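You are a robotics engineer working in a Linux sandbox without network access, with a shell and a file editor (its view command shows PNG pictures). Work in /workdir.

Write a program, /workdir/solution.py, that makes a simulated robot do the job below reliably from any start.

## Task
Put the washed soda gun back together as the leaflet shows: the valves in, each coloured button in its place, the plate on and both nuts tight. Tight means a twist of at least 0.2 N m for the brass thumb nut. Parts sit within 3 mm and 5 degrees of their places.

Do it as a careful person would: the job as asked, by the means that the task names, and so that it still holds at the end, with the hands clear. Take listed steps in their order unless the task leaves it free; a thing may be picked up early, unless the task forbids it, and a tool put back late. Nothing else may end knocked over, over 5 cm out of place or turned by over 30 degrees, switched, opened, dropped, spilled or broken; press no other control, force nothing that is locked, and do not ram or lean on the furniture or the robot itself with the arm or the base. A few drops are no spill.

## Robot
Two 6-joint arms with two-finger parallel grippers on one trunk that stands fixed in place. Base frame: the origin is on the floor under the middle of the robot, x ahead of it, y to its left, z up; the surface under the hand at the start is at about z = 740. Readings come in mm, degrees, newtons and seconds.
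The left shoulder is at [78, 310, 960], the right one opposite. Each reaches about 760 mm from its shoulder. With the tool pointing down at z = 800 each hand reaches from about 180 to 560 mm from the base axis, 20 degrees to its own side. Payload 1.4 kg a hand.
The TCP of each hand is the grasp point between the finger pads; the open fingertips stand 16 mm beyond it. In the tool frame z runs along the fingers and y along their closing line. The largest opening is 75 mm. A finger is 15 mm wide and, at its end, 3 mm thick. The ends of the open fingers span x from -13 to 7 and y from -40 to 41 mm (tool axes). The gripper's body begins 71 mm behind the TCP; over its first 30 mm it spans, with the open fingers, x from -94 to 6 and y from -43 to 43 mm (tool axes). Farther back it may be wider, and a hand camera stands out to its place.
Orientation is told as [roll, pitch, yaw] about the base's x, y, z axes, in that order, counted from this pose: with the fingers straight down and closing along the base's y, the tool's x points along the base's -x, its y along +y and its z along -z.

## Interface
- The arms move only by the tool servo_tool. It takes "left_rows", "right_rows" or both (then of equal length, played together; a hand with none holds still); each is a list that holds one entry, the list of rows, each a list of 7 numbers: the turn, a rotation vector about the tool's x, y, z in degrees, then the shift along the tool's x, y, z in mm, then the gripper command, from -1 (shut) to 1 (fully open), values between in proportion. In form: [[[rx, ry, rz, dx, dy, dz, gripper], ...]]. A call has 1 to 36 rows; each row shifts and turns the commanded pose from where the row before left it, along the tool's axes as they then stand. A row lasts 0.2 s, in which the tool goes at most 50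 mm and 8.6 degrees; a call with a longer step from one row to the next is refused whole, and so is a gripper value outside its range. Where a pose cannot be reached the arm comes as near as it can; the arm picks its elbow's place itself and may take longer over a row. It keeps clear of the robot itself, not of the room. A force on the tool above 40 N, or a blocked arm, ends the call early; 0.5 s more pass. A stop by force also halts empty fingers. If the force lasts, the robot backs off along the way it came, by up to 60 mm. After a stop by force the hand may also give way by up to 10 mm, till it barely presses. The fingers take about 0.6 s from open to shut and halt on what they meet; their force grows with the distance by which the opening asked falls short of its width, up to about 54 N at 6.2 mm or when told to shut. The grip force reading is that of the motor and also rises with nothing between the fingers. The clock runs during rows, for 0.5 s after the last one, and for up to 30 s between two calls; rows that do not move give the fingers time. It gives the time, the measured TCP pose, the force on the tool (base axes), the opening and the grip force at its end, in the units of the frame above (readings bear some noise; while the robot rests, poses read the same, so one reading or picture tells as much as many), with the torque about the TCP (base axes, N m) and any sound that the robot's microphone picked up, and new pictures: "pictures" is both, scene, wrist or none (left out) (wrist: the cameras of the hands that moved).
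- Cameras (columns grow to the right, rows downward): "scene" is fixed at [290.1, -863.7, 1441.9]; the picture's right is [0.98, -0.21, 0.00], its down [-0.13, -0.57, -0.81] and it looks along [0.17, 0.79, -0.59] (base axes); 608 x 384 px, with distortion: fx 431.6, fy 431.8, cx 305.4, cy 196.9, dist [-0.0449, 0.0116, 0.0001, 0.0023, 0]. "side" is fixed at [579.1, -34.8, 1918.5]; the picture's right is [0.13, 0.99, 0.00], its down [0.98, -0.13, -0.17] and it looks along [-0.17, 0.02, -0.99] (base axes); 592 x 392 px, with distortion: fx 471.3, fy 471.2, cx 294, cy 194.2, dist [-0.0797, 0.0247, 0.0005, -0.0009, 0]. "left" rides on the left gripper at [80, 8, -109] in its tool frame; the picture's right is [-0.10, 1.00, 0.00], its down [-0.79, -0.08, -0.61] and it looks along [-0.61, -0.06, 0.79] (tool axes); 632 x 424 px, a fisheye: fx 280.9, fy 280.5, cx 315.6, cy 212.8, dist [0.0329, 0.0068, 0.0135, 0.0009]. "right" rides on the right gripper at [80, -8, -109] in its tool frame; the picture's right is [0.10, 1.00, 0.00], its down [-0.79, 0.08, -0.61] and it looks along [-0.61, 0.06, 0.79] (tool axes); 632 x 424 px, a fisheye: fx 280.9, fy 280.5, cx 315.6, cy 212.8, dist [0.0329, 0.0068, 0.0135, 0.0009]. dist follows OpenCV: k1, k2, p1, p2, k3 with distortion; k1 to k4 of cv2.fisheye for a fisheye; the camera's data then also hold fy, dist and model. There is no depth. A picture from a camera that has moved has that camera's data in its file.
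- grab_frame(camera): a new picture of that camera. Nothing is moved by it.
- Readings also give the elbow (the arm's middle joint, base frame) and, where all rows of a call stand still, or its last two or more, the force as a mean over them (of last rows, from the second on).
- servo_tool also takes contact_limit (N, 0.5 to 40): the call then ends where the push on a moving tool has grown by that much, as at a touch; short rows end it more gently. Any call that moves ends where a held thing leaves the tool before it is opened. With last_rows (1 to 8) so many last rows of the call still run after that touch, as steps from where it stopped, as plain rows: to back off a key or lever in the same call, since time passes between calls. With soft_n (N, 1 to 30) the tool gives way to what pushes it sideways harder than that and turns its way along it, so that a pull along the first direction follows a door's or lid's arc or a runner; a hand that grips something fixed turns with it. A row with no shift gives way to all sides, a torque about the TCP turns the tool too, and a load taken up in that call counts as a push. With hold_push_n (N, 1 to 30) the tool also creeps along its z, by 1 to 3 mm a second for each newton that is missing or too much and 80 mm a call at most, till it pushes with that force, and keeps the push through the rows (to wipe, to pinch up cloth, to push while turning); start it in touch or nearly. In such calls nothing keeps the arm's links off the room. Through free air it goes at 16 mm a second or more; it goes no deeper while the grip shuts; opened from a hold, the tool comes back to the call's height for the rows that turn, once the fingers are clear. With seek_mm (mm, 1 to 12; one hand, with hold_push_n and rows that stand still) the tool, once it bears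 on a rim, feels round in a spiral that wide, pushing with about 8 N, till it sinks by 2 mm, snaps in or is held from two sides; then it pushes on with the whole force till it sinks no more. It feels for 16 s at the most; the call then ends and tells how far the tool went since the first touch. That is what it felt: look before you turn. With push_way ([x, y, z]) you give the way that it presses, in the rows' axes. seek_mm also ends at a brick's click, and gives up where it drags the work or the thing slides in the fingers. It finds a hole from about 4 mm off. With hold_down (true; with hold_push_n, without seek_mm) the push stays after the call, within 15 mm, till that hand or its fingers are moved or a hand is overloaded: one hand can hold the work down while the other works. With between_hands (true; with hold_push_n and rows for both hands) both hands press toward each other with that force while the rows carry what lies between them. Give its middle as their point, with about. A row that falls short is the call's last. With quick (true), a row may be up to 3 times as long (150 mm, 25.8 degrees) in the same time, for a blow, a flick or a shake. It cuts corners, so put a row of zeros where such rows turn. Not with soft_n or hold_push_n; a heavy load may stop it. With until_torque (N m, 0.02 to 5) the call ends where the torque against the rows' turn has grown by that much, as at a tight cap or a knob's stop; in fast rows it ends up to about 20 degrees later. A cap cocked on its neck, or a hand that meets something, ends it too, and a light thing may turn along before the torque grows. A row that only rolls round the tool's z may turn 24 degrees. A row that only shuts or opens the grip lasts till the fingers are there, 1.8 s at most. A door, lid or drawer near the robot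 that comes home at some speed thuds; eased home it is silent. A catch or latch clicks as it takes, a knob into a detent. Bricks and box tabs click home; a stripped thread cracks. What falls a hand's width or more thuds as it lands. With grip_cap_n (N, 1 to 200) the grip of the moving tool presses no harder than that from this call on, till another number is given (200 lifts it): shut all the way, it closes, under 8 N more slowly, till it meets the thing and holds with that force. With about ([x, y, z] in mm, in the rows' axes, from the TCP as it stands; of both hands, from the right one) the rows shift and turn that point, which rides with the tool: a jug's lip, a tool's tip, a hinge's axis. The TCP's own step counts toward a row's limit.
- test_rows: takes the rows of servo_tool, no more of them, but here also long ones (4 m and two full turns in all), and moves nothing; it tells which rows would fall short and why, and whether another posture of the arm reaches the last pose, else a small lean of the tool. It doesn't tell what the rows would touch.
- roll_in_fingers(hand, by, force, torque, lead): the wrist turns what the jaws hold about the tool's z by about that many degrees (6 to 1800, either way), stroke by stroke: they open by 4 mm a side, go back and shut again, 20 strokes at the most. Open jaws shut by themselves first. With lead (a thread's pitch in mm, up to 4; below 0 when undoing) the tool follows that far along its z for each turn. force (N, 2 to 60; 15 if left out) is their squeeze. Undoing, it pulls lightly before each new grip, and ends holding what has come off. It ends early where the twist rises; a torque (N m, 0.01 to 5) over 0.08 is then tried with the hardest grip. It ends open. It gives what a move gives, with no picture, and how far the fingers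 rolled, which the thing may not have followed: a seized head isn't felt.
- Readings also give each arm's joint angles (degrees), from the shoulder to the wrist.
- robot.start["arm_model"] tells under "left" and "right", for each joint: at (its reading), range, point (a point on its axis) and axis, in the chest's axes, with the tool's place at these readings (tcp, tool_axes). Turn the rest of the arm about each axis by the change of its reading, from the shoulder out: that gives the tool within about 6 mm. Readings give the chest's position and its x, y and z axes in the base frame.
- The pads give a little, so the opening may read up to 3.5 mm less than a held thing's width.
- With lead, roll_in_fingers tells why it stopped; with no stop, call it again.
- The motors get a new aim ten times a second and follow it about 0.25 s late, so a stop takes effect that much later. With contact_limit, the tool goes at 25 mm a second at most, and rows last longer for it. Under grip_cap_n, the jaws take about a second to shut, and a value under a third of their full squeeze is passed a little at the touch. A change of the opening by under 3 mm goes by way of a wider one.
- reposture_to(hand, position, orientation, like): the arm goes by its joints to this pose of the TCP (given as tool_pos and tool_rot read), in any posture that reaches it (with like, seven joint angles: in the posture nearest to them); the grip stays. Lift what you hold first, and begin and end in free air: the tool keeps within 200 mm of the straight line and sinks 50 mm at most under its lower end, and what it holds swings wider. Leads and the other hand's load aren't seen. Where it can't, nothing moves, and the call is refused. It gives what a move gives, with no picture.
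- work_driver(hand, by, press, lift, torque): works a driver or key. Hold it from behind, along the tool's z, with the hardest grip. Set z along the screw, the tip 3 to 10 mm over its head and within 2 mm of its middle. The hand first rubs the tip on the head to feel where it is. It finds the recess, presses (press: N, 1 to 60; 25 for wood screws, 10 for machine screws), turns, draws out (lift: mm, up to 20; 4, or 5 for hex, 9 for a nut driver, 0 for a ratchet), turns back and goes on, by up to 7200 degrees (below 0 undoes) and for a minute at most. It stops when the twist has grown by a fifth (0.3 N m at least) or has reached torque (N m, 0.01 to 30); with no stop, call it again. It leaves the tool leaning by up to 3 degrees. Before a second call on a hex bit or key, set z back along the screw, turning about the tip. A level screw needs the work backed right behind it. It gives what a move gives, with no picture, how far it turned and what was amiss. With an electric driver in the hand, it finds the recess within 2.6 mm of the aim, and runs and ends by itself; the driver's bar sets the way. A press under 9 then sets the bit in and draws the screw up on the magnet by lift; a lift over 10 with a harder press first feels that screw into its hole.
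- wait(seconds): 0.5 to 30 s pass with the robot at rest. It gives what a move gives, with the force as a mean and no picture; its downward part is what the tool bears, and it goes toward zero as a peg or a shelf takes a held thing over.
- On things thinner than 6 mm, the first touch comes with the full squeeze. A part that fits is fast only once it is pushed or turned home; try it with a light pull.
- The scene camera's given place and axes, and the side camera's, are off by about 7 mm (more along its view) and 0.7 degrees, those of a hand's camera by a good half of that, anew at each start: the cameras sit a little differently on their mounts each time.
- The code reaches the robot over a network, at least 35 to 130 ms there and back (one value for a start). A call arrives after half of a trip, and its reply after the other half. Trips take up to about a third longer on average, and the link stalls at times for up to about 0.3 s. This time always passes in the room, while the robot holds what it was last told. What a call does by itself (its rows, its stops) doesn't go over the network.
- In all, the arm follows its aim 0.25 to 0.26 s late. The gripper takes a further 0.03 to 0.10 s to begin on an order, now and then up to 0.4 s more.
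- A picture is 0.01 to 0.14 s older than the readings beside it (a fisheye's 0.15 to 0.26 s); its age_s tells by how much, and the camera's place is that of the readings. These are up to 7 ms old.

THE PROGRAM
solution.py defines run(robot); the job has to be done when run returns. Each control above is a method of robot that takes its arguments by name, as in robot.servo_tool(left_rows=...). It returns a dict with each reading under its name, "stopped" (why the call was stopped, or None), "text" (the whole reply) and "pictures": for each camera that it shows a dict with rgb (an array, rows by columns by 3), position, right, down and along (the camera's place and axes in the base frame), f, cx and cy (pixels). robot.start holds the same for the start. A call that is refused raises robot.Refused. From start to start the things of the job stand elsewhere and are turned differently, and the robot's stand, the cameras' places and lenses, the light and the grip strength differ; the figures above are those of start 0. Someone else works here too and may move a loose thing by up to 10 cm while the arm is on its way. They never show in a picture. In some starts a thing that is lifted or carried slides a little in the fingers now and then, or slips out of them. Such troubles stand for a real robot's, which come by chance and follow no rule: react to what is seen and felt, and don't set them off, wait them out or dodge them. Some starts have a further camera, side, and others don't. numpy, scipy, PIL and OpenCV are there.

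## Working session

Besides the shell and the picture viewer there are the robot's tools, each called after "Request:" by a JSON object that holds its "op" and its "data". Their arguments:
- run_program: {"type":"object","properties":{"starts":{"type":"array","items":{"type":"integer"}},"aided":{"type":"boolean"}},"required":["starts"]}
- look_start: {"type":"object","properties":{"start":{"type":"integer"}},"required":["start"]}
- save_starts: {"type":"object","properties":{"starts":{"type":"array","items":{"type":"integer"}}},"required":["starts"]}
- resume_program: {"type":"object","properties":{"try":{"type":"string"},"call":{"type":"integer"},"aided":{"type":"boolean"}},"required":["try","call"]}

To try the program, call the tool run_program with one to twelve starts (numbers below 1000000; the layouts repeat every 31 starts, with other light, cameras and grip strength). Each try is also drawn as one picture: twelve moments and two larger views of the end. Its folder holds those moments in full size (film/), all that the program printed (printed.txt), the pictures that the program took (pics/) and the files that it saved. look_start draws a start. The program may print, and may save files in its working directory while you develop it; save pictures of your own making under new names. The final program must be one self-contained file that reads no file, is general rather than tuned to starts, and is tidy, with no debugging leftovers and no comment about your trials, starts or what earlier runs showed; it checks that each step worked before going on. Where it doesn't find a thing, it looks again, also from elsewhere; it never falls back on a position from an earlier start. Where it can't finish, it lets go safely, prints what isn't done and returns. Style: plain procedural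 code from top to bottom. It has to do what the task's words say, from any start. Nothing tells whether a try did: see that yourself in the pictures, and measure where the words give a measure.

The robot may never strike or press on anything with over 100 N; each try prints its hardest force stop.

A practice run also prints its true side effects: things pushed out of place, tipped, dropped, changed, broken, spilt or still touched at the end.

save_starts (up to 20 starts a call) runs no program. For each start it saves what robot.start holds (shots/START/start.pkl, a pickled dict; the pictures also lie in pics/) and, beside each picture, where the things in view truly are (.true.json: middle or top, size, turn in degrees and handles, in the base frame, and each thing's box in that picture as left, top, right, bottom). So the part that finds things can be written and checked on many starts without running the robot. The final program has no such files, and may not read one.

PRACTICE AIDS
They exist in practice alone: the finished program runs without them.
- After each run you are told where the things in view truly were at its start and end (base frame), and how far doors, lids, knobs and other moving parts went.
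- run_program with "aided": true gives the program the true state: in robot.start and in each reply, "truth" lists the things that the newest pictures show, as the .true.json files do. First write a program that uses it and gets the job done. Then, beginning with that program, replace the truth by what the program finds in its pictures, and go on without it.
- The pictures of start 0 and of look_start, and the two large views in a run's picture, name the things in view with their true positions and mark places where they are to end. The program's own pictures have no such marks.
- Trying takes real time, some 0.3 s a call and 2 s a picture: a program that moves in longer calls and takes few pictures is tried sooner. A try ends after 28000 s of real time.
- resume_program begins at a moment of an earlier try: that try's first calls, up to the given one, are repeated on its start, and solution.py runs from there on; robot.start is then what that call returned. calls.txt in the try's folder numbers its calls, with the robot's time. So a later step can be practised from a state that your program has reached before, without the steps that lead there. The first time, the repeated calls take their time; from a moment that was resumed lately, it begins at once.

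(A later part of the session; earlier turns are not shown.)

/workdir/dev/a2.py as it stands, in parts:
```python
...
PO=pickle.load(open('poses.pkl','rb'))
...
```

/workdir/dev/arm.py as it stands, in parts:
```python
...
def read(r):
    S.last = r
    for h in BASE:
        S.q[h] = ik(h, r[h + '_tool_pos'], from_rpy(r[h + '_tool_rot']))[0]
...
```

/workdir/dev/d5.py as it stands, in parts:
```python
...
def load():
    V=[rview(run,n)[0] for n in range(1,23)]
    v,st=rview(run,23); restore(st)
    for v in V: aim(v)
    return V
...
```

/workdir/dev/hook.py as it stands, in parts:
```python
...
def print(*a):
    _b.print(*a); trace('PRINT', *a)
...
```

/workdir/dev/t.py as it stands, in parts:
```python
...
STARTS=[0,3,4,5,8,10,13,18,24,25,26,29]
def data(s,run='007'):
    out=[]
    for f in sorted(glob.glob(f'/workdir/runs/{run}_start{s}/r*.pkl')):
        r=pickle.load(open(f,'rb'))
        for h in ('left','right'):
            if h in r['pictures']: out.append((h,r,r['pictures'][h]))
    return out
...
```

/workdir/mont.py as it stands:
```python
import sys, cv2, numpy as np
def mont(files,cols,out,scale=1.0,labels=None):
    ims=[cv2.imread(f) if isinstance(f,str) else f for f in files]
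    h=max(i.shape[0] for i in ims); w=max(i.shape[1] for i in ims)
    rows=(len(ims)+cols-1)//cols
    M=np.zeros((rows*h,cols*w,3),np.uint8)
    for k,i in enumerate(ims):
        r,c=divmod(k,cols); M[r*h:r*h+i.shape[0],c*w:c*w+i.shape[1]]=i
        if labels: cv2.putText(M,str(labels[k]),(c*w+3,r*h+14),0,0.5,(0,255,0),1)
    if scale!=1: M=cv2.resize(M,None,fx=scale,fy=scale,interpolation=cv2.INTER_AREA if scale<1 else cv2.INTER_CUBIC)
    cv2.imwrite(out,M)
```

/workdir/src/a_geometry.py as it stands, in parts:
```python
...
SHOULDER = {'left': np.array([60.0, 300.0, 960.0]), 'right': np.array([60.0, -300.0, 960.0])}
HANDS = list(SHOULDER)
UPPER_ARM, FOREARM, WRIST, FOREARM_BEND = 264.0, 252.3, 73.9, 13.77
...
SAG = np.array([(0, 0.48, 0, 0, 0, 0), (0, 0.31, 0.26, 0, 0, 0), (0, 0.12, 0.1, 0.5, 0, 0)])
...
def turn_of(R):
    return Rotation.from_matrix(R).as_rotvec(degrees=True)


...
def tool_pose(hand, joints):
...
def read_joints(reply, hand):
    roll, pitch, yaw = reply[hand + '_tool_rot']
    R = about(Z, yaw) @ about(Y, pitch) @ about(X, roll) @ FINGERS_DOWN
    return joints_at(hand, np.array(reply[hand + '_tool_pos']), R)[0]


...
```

View /workdir/v/a.png

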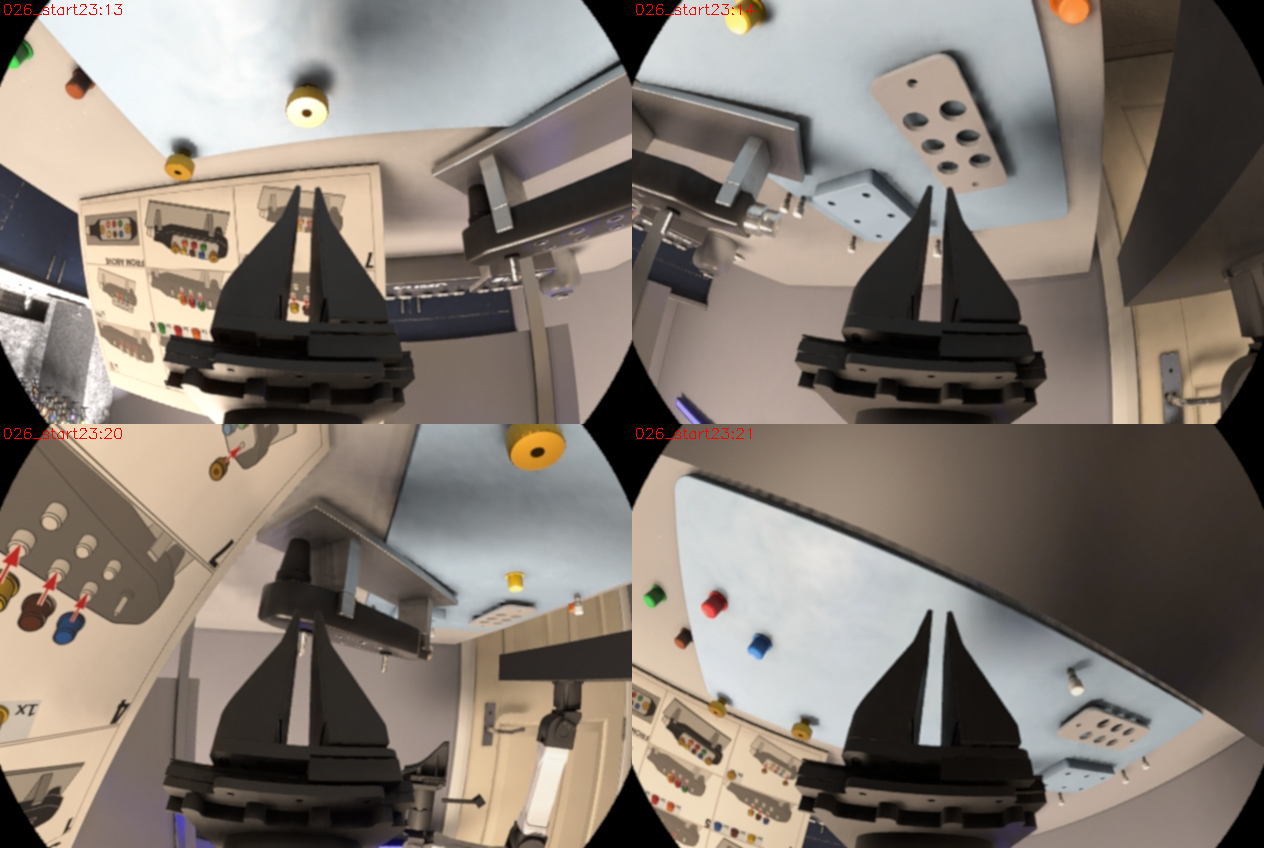

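```bash
cd /workdir/dev; cat a1.py | head -50; echo ------; cat a2.py | head -60; ls ../shots | head -40 | tr '\n' ' '; python - <<'E'
import pickle,glob
for f in sorted(glob.glob('/workdir/shots/*/start.pkl'))[:8]:
    s=pickle.load(open(f,'rb')); print(f,s['chest position'],s['chest axes'])
P=pickle.load(open('poses.pkl','rb')); print(type(P),len(P))
E
```

```text
from t import *
from vis import *
def kind(t): return 'valve' if 'valve' in t['name'] else 'nut' if 'nut' in t['name'] else 'button' if 'gun button' in t['name'] else 'plate' if 'plate' in t['name'] else 'gun'
GRID=np.array([(x,y,0) for y in (14,-14) for x in (-28,0,28)],float)
def scene_edges(T,eye,step=1.5):
    P=[];Tn=[];W=[]
    for t in T:
        k=kind(t); c=np.array(t['centre'])
        if k in SHAPES:
            if t['tilt']>10: continue
            c[2]=round(t['foot_top_z'][0],-1)+SHAPES[k]['profile'][-1][1]/2
            a=outline(k,c,UP,eye,step); P.append(a[0]);Tn.append(a[1]);W.append(a[2])
        elif k=='plate':
            R=rz(t['yaw']); c[2]=764
            for g,r in [(g,9.2) for g in GRID]+[(np.array([s*58,0,0]),3.5) for s in(-1,1)]:
                a=circle(c+R@g,UP,r,step*2); P.append(a[0]);Tn.append(a[1]);W.append(np.ones(len(a[0])))
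    return np.vstack(P),np.vstack(Tn),np.concatenate(W)
def pose_fit(p,T,init=None):
    v=make_view(p); P,Tn,W=scene_edges(T,v['c'])
    u,n=normals(v,P,Tn); ok=(u[:,0]>0)&(u[:,0]<632)&(u[:,1]>0)&(u[:,1]<330)
    if ok.sum()<20: return np.zeros(6),np.eye(6)*1e4,0,v,P
    P,Tn,W=P[ok],Tn[ok],W[ok]; W=W*np.minimum(1,(200/np.linalg.norm(P-v['c'],axis=1)))
    def mv(x): return dict(v,c=v['c']+x[:3],R=turn(x[3:])@v['R'])
    vb=dict(v,AB=cv2.GaussianBlur(v['AB'],(0,0),1.5)); rng=np.random.default_rng(0)
    sub=rng.permutation(len(P))[:350]; u,n=normals(v,P[sub],Tn[sub])
    def sc(X,vv):
        Rs=Rot.from_rotvec(X[:,3:],degrees=True).as_matrix()
        Q=np.einsum('knj,kji->kni',P[sub][None]-v['c']-X[:,None,:3],Rs)+v['c']
        return agreement(vv,project(v,Q),n)@W[sub]/W[sub].sum()
    x0=np.zeros(6) if init is None else init
    X=x0+rng.normal(size=(2500,6))*np.array([8,8,8,2.5,2.5,2.5])*(1 if init is None else .3)
    for it in range(7):
        s=sc(X,vb); b=np.argsort(-s)[:25]; X=X[b]
        X=np.vstack([X,np.repeat(X,20,0)+rng.normal(size=(500,6))*np.array([3,3,3,.7,.7,.7])*.75**it])
    def model(x,_):
        return (lambda y:project(mv(y),P)),normals(mv(x),P,Tn)[1],W
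    x,H=fit_edges([v],model,X[0],[30,30,30,10,10,10],(3,3,2,2,1.5,1.5))
    return x,np.linalg.inv(H),sc(x[None],v)[0],mv(x),P
if __name__=='__main__':
    out={}
    for s in STARTS:
        T=truth(s); res=[]
        for h,r,p in data(s):
            x,C,q,v,P=pose_fit(p,T); res.append((x,C,q))
        out[s]=res
        if s in (0,8):
            for (h,r,p),(x,C,q) in zip(data(s),res): print(s,h[0],np.round(r[h+'_tool_pos']),x,np.sqrt(np.diag(C))[[0,4]],round(q,2))
    pickle.dump(out,open('/workdir/dev/poses.pkl','wb'))
------
from t import *
from vis import *
PO=pickle.load(open('poses.pkl','rb'))
def basis(h,r,p,extra):
    P=np.array(r[h+'_tool_pos']);R=from_rpy(r[h+'_tool_rot']); c=np.array(p['position'])
    pts,ax=joints(h,P,R); J=np.vstack([np.cross(ax,c-pts).T*np.pi/180,ax.T])
    M=np.zeros((6,6));M[:3,:3]=R;M[3:,3:]=R
    # gravity torque Nm
    ms=[(1.0,(pts[1]+pts[2])/2,1),(1.0,(pts[2]+pts[3])/2,2),(.4,pts[3],2),(.4,pts[4],3),(.8,P-44*R[:,0]-100*R[:,2],5)]
    tau=np.array([sum(m*np.cross(x-pts[j],[0,0,-9.81])@ax[j]/1000 for m,x,k in ms if k>=j) for j in range(6)])
    B=[J,M]; pr=[2]*6+[3,3,3,.4,.4,.4]
    if extra>=1: B.append(J[:,1:5]*tau[1:5]); pr+=[.3,.3,.5,.5]
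    if extra>=2: B.append(np.vstack([np.eye(3),np.zeros((3,3))])); pr+=[2,2,2]
    return np.hstack(B),np.array(pr)
for extra in (0,1,2):
  allr=[];par=[]
  for s in STARTS:
    D=data(s)
    for hand in ('left','right'):
        rows=[(basis(h,r,p,extra),x,np.linalg.inv(C+np.diag([.5,.5,.5,.1,.1,.1])**2)) for (h,r,p),(x,C,q) in zip(D,PO[s]) if h==hand and q>0.4]
        pr=rows[0][0][1]; w=np.ones(len(rows))
        for it in range(10):
            H=np.diag(pr**-2.);g=np.zeros(len(pr))
            for ((B,_),x,W),k in zip(rows,w): H+=k*B.T@W@B; g+=k*B.T@W@x
            th=np.linalg.solve(H,g); e=[x-B@th for (B,_),x,W in rows]; chi=np.array([a@W@a for a,(_,_,W) in zip(e,rows)]); w=1/(1+chi/12)
        allr+=[np.r_[a,c] for a,c in zip(e,chi)]; par.append(th)
  allr=np.array(allr); par=np.array(par)
  print(extra,'med abs',np.median(np.abs(allr),0),'p90',np.percentile(np.abs(allr),90,axis=0))
  print(' mean',par.mean(0)); print(' std ',par.std(0))
print(par[:8])
0 1 10 11 12 13 14 15 16 17 18 19 2 20 21 22 23 24 25 26 27 28 29 3 30 31 32 33 4 5 6 7 8 9 /workdir/shots/0/start.pkl [-0.4, -0.1, 959.9] [[1.0, -0.0004, 0.0], [0.0004, 1.0, 0.0], [0.0, 0.0, 1.0]]
/workdir/shots/1/start.pkl [-0.1, -0.1, 960.0] [[1.0, -0.0004, 0.0], [0.0004, 1.0, 0.0], [0.0, 0.0, 1.0]]
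/workdir/shots/10/start.pkl [0.0, 0.3, 959.9] [[1.0, -0.0004, 0.0], [0.0004, 1.0, 0.0], [0.0, 0.0, 1.0]]
/workdir/shots/11/start.pkl [0.1, -0.1, 959.9] [[1.0, -0.0004, 0.0], [0.0004, 1.0, 0.0], [0.0, 0.0, 1.0]]
/workdir/shots/12/start.pkl [0.1, -0.0, 960.1] [[1.0, -0.0004, 0.0], [0.0004, 1.0, 0.0], [0.0, 0.0, 1.0]]
/workdir/shots/13/start.pkl [0.0, 0.1, 960.0] [[1.0, -0.0004, 0.0], [0.0004, 1.0, 0.0], [0.0, 0.0, 1.0]]
/workdir/shots/14/start.pkl [0.1, -0.0, 960.1] [[1.0, -0.0004, 0.0], [0.0004, 1.0, 0.0], [0.0, 0.0, 1.0]]
/workdir/shots/15/start.pkl [0.0, -0.1, 960.0] [[1.0, -0.0004, 0.0], [0.0004, 1.0, 0.0], [0.0, 0.0, 1.0]]
<class 'dict'> 12
```

```bash
cd /workdir/dev; cat > a10.py <<'E'
exec(open('a2.py').read().split('for extra in')[0])
b0=basis
def basis(h,r,p,extra):
    B,pr=b0(h,r,p,1); c=np.array(p['position'])-np.array([60,300 if h=='left' else -300,960.])
    B=[B,np.vstack([np.eye(3),np.zeros((3,3))])]; pr=list(pr)+[8,8,5]
    if extra>=1:
        ax=np.eye(3)[:2]; B.append(np.vstack([np.cross(ax,c).T*np.pi/180,ax.T])); pr+=[.6,.6]
    return np.hstack(B),np.array(pr)
np.set_printoptions(precision=1,suppress=True,linewidth=200)
for extra in (0,1):
  allr=[];par=[]
  for s in STARTS:
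    D=data(s)
    for hand in ('left','right'):
        rows=[(basis(h,r,p,extra),x,np.linalg.inv(C+np.diag([.5,.5,.5,.1,.1,.1])**2)) for (h,r,p),(x,C,q) in zip(D,PO[s]) if h==hand and q>0.4]
        pr=rows[0][0][1]; w=np.ones(len(rows))
        for it in range(10):
            H=np.diag(pr**-2.);g=np.zeros(len(pr))
            for ((B,_),x,W),k in zip(rows,w): H+=k*B.T@W@B; g+=k*B.T@W@x
            th=np.linalg.solve(H,g); e=[x-B@th for (B,_),x,W in rows]; chi=np.array([a@W@a for a,(_,_,W) in zip(e,rows)]); w=1/(1+chi/12)
        allr+=[np.r_[a,c] for a,c in zip(e,chi)]; par.append(th)
        print(s,hand[0],len(rows),'J1',th[0].round(1),'base',th[16:],'sd',np.sqrt(np.diag(np.linalg.inv(H)))[16:])
  allr=np.array(allr); par=np.array(par)
  print(extra,'med abs',np.median(np.abs(allr),0)*10,'p90',np.percentile(np.abs(allr),90,axis=0)*10)
E
python a10.py
```

```text
0 l 10 J1 -0.1 base [1.  1.  2.1] sd [1.1 1.  2.6]
0 r 9 J1 -0.2 base [-9.2  2.9  2. ] sd [1.  1.1 2.5]
3 l 12 J1 0.2 base [-5.  -2.9  0.1] sd [1.4 1.2 2.5]
3 r 11 J1 -0.0 base [-1.1 -1.6 -0.5] sd [0.8 0.9 2.5]
4 l 11 J1 0.3 base [-4.6 -3.   2.8] sd [1.1 1.2 2.5]
4 r 11 J1 -0.7 base [-0.5 -2.1 -0.8] sd [0.9 0.9 2.5]
5 l 9 J1 -0.3 base [-8.3 -1.6 -1.7] sd [1.1 1.  2.6]
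5 r 9 J1 -0.2 base [-6.3  1.   0.8] sd [1.2 1.3 2.5]
8 l 13 J1 0.0 base [15.3 -0.3 -5.3] sd [0.8 0.7 2.3]
8 r 13 J1 0.1 base [ 5.   1.9 -3.8] sd [0.8 0.9 2.3]
10 l 12 J1 -0.6 base [ 1.3 -2.4 -0.4] sd [0.7 0.7 2.4]
10 r 13 J1 -0.2 base [ 4.4 -1.7 -2.9] sd [1.  1.  2.5]
13 l 12 J1 0.6 base [-21.2   4.6   1.7] sd [1.1 1.1 2.5]
13 r 13 J1 0.1 base [5.7 2.1 0.8] sd [0.7 0.6 2.3]
18 l 9 J1 0.5 base [-14.9   4.5  -3.1] sd [0.8 0.8 2.4]
18 r 12 J1 -0.2 base [-0.3 -0.9 -3.1] sd [0.7 0.8 2.4]
24 l 10 J1 0.2 base [20.  -1.7 -5.8] sd [1.1 1.3 2.6]
24 r 11 J1 0.6 base [ 5.2  2.2 -7.4] sd [1.2 1.5 2.4]
25 l 13 J1 -0.7 base [-4.6 -5.   0.1] sd [0.9 0.8 2.4]
25 r 9 J1 -0.0 base [ 4.6 -3.5 -0.6] sd [0.9 1.  3. ]
26 l 11 J1 -0.2 base [-1.2  0.3 -1.4] sd [1.  1.2 2.8]
26 r 9 J1 -0.7 base [13.6 -1.2 -2.3] sd [1.2 1.1 2.9]
29 l 16 J1 -0.3 base [ 5.5 -1.4 -0.9] sd [0.5 0.6 2.1]
29 r 7 J1 -0.3 base [ 5.  -0.4 -0.5] sd [2.1 1.7 3.9]
0 med abs [ 7.9  5.7  8.1  1.6  2.   1.  52.2] p90 [ 31.7  19.9  29.9   4.5   7.5   3.1 154.8]
0 l 10 J1 -0.0 base [-1.9  0.3  0.6  0.1 -0.8] sd [1.1 1.  2.6 0.1 0.2]
0 r 9 J1 -0.2 base [-9.9  2.9  1.4 -0.1 -0.4] sd [1.  1.  2.4 0.1 0.2]
3 l 12 J1 0.1 base [-7.3 -1.4 -0.6  0.  -1.3] sd [1.1 1.  2.3 0.1 0.2]
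3 r 11 J1 -0.1 base [-2.2 -1.8 -1.2 -0.1 -0.6] sd [0.8 0.9 2.5 0.1 0.2]
4 l 11 J1 0.2 base [-6.6 -2.9  1.3  0.2 -1. ] sd [1.  1.1 2.5 0.1 0.2]
4 r 11 J1 -0.6 base [-2.1 -2.7 -1.4  0.1 -0.9] sd [0.9 0.9 2.5 0.1 0.2]
5 l 9 J1 -0.4 base [-9.3 -1.1 -2.5 -0.2 -0.7] sd [1.1 1.  2.5 0.2 0.2]
5 r 9 J1 -0.3 base [-9.4  0.4 -0.2 -0.3 -1.3] sd [1.  1.  2.4 0.1 0.2]
8 l 13 J1 -0.0 base [13.6  0.1 -5.6  0.  -0.8] sd [0.7 0.6 2.2 0.1 0.1]
8 r 13 J1 0.1 base [ 2.3  1.8 -4.8 -0.1 -1. ] sd [0.7 0.7 2.1 0.1 0.2]
10 l 12 J1 -0.6 base [ 0.1 -1.9 -1.  -0.1 -0.6] sd [0.8 0.7 2.3 0.1 0.2]
10 r 13 J1 -0.2 base [ 3.1 -1.7 -3.5 -0.  -0.9] sd [0.9 0.9 2.4 0.1 0.2]
13 l 12 J1 0.6 base [-22.5   4.4   1.8   0.3  -0.4] sd [1.  1.  2.4 0.1 0.2]
13 r 13 J1 0.1 base [5.8 1.9 0.7 0.1 0. ] sd [0.8 0.7 2.3 0.1 0.2]
18 l 9 J1 0.5 base [-15.7   4.6  -3.4   0.1  -0.5] sd [0.7 0.8 2.4 0.1 0.1]
18 r 12 J1 -0.2 base [-2.3 -1.  -3.3 -0.1 -0.8] sd [0.8 0.8 2.3 0.1 0.2]
24 l 10 J1 0.1 base [18.2 -1.6 -6.5  0.2 -1. ] sd [0.9 1.1 2.6 0.1 0.2]
24 r 11 J1 0.6 base [ 4.   2.6 -7.1 -0.2 -0.6] sd [1.2 1.5 2.3 0.1 0.2]
25 l 13 J1 -0.7 base [-5.6 -4.6 -0.3 -0.1 -0.6] sd [0.9 0.8 2.4 0.1 0.2]
25 r 9 J1 -0.1 base [ 3.1 -2.6 -1.3 -0.1 -0.7] sd [1.1 1.1 3.  0.1 0.3]
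26 l 11 J1 -0.2 base [-2.2  0.5 -1.7 -0.  -0.7] sd [1.  1.1 2.7 0.1 0.2]
26 r 9 J1 -0.7 base [13.1 -1.  -2.7 -0.  -0.3] sd [1.3 1.2 2.9 0.1 0.2]
29 l 16 J1 -0.2 base [ 4.5 -1.3 -1.   0.1 -0.6] sd [0.5 0.6 2.  0.1 0.1]
29 r 7 J1 -0.4 base [ 3.5 -0.2  0.4 -0.2 -0.8] sd [1.9 1.6 3.8 0.3 0.3]
1 med abs [ 5.4  4.4  4.8  0.7  1.1  0.9 23.5] p90 [27.5 15.5 25.5  3.5  7.2  3.  69.6]
```

```bash
cd /workdir/dev; cat > a11.py <<'E'
import pickle,sys
from h import *
PO=pickle.load(open('poses.pkl','rb'))
def basis(h,r,p):
    q=read_joints(r,h); P,R=tool_pose(h,q); c=np.array(p['position']); loc=(c-P)@R
    P2,R2=tool_pose(h,q+0.01*np.eye(6)); J=np.c_[(P2+R2@loc-c),turn_of(R2@R.T)].T/0.01
    M=np.zeros((6,6));M[:3,:3]=R;M[3:,3:]=R
    d=c-SHOULDER[h]; S=np.vstack([np.eye(3),np.zeros((3,3))]); T=np.vstack([np.cross(np.eye(3),d).T*np.pi/180,np.eye(3)])
    s=np.sin(np.radians(np.cumsum(q[1:4])-[0,FOREARM_BEND,0])); side=np.sign(SHOULDER[h][1])
    # gravity torque of the hand about J4, J5, J6
    com=P+R@[-44,0,-85]; com2=P2+R2@[-44,0,-85]; tau=-(com2[:,2]-com[2])/np.radians(.01)/100
    glob={'s20':J[:,1]*s[0],'s21':J[:,1]*s[1],'s22':J[:,1]*s[2],'s31':J[:,2]*s[1],'s32':J[:,2]*s[2],'s42':J[:,3]*s[2],'s5':J[:,4]*tau[4],
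          'm2':J[:,1],'m3':J[:,2],'m4':J[:,3],'m1':J[:,0]*side,'bx':S[:,0],'by':S[:,1]*side,'bz':S[:,2],'tx':T[:,0]*side,'ty':T[:,1]}
    sag=J@(s@SAG)
    own={**{'j%d'%(k+1):J[:,k] for k in range(6)},**{'c%d'%k:M[:,k] for k in range(6)},'bx':S[:,0],'by':S[:,1],'bz':S[:,2],'tx':T[:,0],'ty':T[:,1],'sag':sag,
         **{'g%d'%(k+1):J[:,k]*(q[k]-[0,30,90,55,0,0][k])/50 for k in range(6)},'b4':J[:,3]*np.tanh(tau[3]*10),'b5':J[:,4]*np.tanh(tau[4]*10)}
    return glob,own,J
arms=[]
for s in PO:
    D=tt.data(s)
    for hand in HANDS:
        rows=[(basis(h,r,p),x,C) for (h,r,p),(x,C,q) in zip(D,PO[s]) if h==hand and q>0.4]; arms.append((s,hand,rows))
G=list(arms[0][2][0][0][0]); O=list(arms[0][2][0][0][1])
sd=np.array([.5,1,1,2,1.5,2,3,3,3,.4,.4,.4,9,3,3,.2,.3,.3]+[.2]*8); noise=np.array([.1,.1,.1,.15,.15,.15])
n=len(G)+len(O)*len(arms); W8={}
for it in range(25):
    H=np.diag(np.r_[np.ones(len(G))/3**2,np.tile(sd**-2.,len(arms))]); g=np.zeros(n); L=[]
    for a,(s,hand,rows) in enumerate(arms):
        idx=np.r_[np.arange(len(G)),len(G)+a*len(O)+np.arange(len(O))]
        for k,((gl,own,J),x,C) in enumerate(rows):
            B=np.array(list(gl.values())+list(own.values())).T; W=np.linalg.inv(C+J@np.diag(noise**2)@J.T+np.diag([.3,.3,.3,.02,.02,.02])**2)
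            w=W8.get((a,k),1); H[np.ix_(idx,idx)]+=w*B.T@W@B; g[idx]+=w*B.T@W@x; L.append((a,k,idx,B,x,W,J))
    cov=np.linalg.inv(H); th=cov@g; es=[]
    for a,k,idx,B,x,W,J in L:
        e=x-B@th[idx]; chi=e@W@e; W8[a,k]=min(1,14/(6+chi)*1.0); es.append(np.r_[e,chi,np.diag(noise**2)@J.T@W@e])
    t=th[len(G):].reshape(len(arms),-1); v=np.diag(cov)[len(G):].reshape(len(arms),-1); sd=np.sqrt((t**2+v).mean(0))
es=np.array(es)
print({k:(round(x,2),round(y,2)) for k,x,y in zip(G,th.tolist(),np.sqrt(np.diag(cov)).tolist())})
print({k:round(x,2) for k,x in zip(O,sd.tolist())})
print(np.median(np.abs(es),0))
print(np.corrcoef(t[:,[0,12,13,14,15,16]].T).round(1)); print(np.corrcoef(t[0::2,12:17].T,t[1::2,12:17].T)[:5,5:].round(1))
E
python a11.py
```

```text
{'s20': (0.28, 0.07), 's21': (-0.26, 0.37), 's22': (0.2, 0.19), 's31': (0.62, 0.38), 's32': (-0.13, 0.32), 's42': (0.61, 0.22), 's5': (0.99, 0.25), 'm2': (0.53, 0.36), 'm3': (-0.37, 0.3), 'm4': (-0.29, 0.45), 'm1': (0.08, 0.08), 'bx': (-0.92, 1.58), 'by': (0.01, 0.52), 'bz': (-1.84, 0.84), 'tx': (0.03, 0.03), 'ty': (-0.81, 0.06)}
{'j1': 0.36, 'j2': 0.07, 'j3': 0.16, 'j4': 2.12, 'j5': 1.31, 'j6': 2.17, 'c0': 3.61, 'c1': 1.91, 'c2': 4.66, 'c3': 0.28, 'c4': 0.32, 'c5': 0.54, 'bx': 9.06, 'by': 2.32, 'bz': 1.3, 'tx': 0.07, 'ty': 0.17, 'sag': 0.06, 'g1': 0.06, 'g2': 0.04, 'g3': 0.03, 'g4': 0.05, 'g5': 0.14, 'g6': 0.04, 'b4': 0.06, 'b5': 0.06}
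[0.48 0.51 0.49 0.08 0.12 0.09 1.49 0.04 0.02 0.02 0.03 0.04 0.04]
[[ 1.  -0.3  0.8 -0.2  0.4 -0. ]
 [-0.3  1.  -0.2 -0.6  0.2  0.1]
 [ 0.8 -0.2  1.  -0.3  0.   0.1]
 [-0.2 -0.6 -0.3  1.   0.1  0.1]
 [ 0.4  0.2  0.   0.1  1.   0.2]
 [-0.   0.1  0.1  0.1  0.2  1. ]]
[[ 0.2  0.4 -0.7 -0.4 -0.3]
 [ 0.   0.4 -0.   0.   0.4]
 [-0.2 -0.6  0.8  0.5  0.3]
 [-0.1  0.4  0.1  0.4  0.3]
 [ 0.3  0.2 -0.1 -0.2  0.1]]
```

```bash
cd /workdir/dev; for keep in "s20 s21 s31 s42 s55 m2 ty bz" "s20 s21 s31 s42 s55 ty bz" "s20 s21 s22 s31 s32 s42 s55 ty bz" "s20 s31 s42 s55 m2 ty"; do python - "$keep" <<'E'
import sys
keep=sys.argv[1].split()
s=open('a11.py').read()
s=s.replace("    sag=J@(s@SAG)","    glob['s55']=J[:,4]*np.sin(np.radians(q[4])); glob={k:glob[k] for k in keep}\n    sag=J@(s@SAG)").replace("print(np.corrcoef","#").replace('[.1,.1,.1,.15,.15,.15]','[.07,.07,.07,.1,.1,.1]')
exec(s); print('sumchi',np.minimum(es[:,6],20).sum())
E
done
```

```text
{'s20': (0.33, 0.05), 's21': (0.17, 0.16), 's31': (0.09, 0.1), 's42': (0.57, 0.11), 's55': (-0.84, 0.15), 'm2': (0.16, 0.15), 'ty': (-0.82, 0.06), 'bz': (-2.1, 0.68)}
{'j1': 0.37, 'j2': 0.09, 'j3': 0.24, 'j4': 2.06, 'j5': 1.33, 'j6': 2.18, 'c0': 3.62, 'c1': 1.94, 'c2': 4.5, 'c3': 0.3, 'c4': 0.32, 'c5': 0.55, 'bx': 9.01, 'by': 2.25, 'bz': 1.47, 'tx': 0.09, 'ty': 0.22, 'sag': 0.06, 'g1': 0.08, 'g2': 0.04, 'g3': 0.02, 'g4': 0.04, 'g5': 0.13, 'g6': 0.04, 'b4': 0.05, 'b5': 0.05}
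[0.5  0.5  0.5  0.08 0.11 0.09 1.94 0.04 0.01 0.01 0.02 0.03 0.03]
sumchi 819.0429076807327
{'s20': (0.33, 0.05), 's21': (0.32, 0.08), 's31': (0.03, 0.08), 's42': (0.58, 0.11), 's55': (-0.85, 0.15), 'ty': (-0.81, 0.06), 'bz': (-2.3, 0.66)}
{'j1': 0.37, 'j2': 0.09, 'j3': 0.23, 'j4': 2.06, 'j5': 1.33, 'j6': 2.18, 'c0': 3.62, 'c1': 1.95, 'c2': 4.5, 'c3': 0.3, 'c4': 0.32, 'c5': 0.55, 'bx': 9.01, 'by': 2.24, 'bz': 1.47, 'tx': 0.09, 'ty': 0.22, 'sag': 0.06, 'g1': 0.08, 'g2': 0.04, 'g3': 0.02, 'g4': 0.04, 'g5': 0.13, 'g6': 0.04, 'b4': 0.05, 'b5': 0.05}
[0.5  0.49 0.51 0.08 0.11 0.09 1.97 0.04 0.01 0.01 0.02 0.03 0.03]
sumchi 819.6534074142774
{'s20': (0.29, 0.05), 's21': (0.3, 0.08), 's22': (0.17, 0.16), 's31': (0.08, 0.1), 's32': (-0.11, 0.25), 's42': (0.58, 0.18), 's55': (-0.83, 0.15), 'ty': (-0.82, 0.06), 'bz': (-2.47, 0.69)}
{'j1': 0.37, 'j2': 0.09, 'j3': 0.23, 'j4': 2.07, 'j5': 1.33, 'j6': 2.18, 'c0': 3.66, 'c1': 1.95, 'c2': 4.56, 'c3': 0.3, 'c4': 0.32, 'c5': 0.55, 'bx': 9.0, 'by': 2.24, 'bz': 1.49, 'tx': 0.09, 'ty': 0.22, 'sag': 0.06, 'g1': 0.08, 'g2': 0.03, 'g3': 0.02, 'g4': 0.04, 'g5': 0.13, 'g6': 0.04, 'b4': 0.05, 'b5': 0.05}
[0.5  0.49 0.51 0.08 0.11 0.09 2.01 0.04 0.01 0.01 0.02 0.03 0.03]
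sumchi 817.2002224893366
{'s20': (0.3, 0.04), 's31': (0.19, 0.07), 's42': (0.68, 0.09), 's55': (-0.88, 0.15), 'm2': (0.36, 0.07), 'ty': (-0.81, 0.06)}
{'j1': 0.36, 'j2': 0.09, 'j3': 0.25, 'j4': 2.08, 'j5': 1.33, 'j6': 2.18, 'c0': 3.58, 'c1': 1.93, 'c2': 4.19, 'c3': 0.3, 'c4': 0.33, 'c5': 0.54, 'bx': 9.0, 'by': 2.27, 'bz': 2.05, 'tx': 0.09, 'ty': 0.22, 'sag': 0.06, 'g1': 0.08, 'g2': 0.03, 'g3': 0.03, 'g4': 0.04, 'g5': 0.13, 'g6': 0.04, 'b4': 0.05, 'b5': 0.05}
[0.51 0.49 0.5  0.08 0.11 0.09 1.95 0.04 0.01 0.01 0.02 0.03 0.03]
sumchi 821.3050301979054
```

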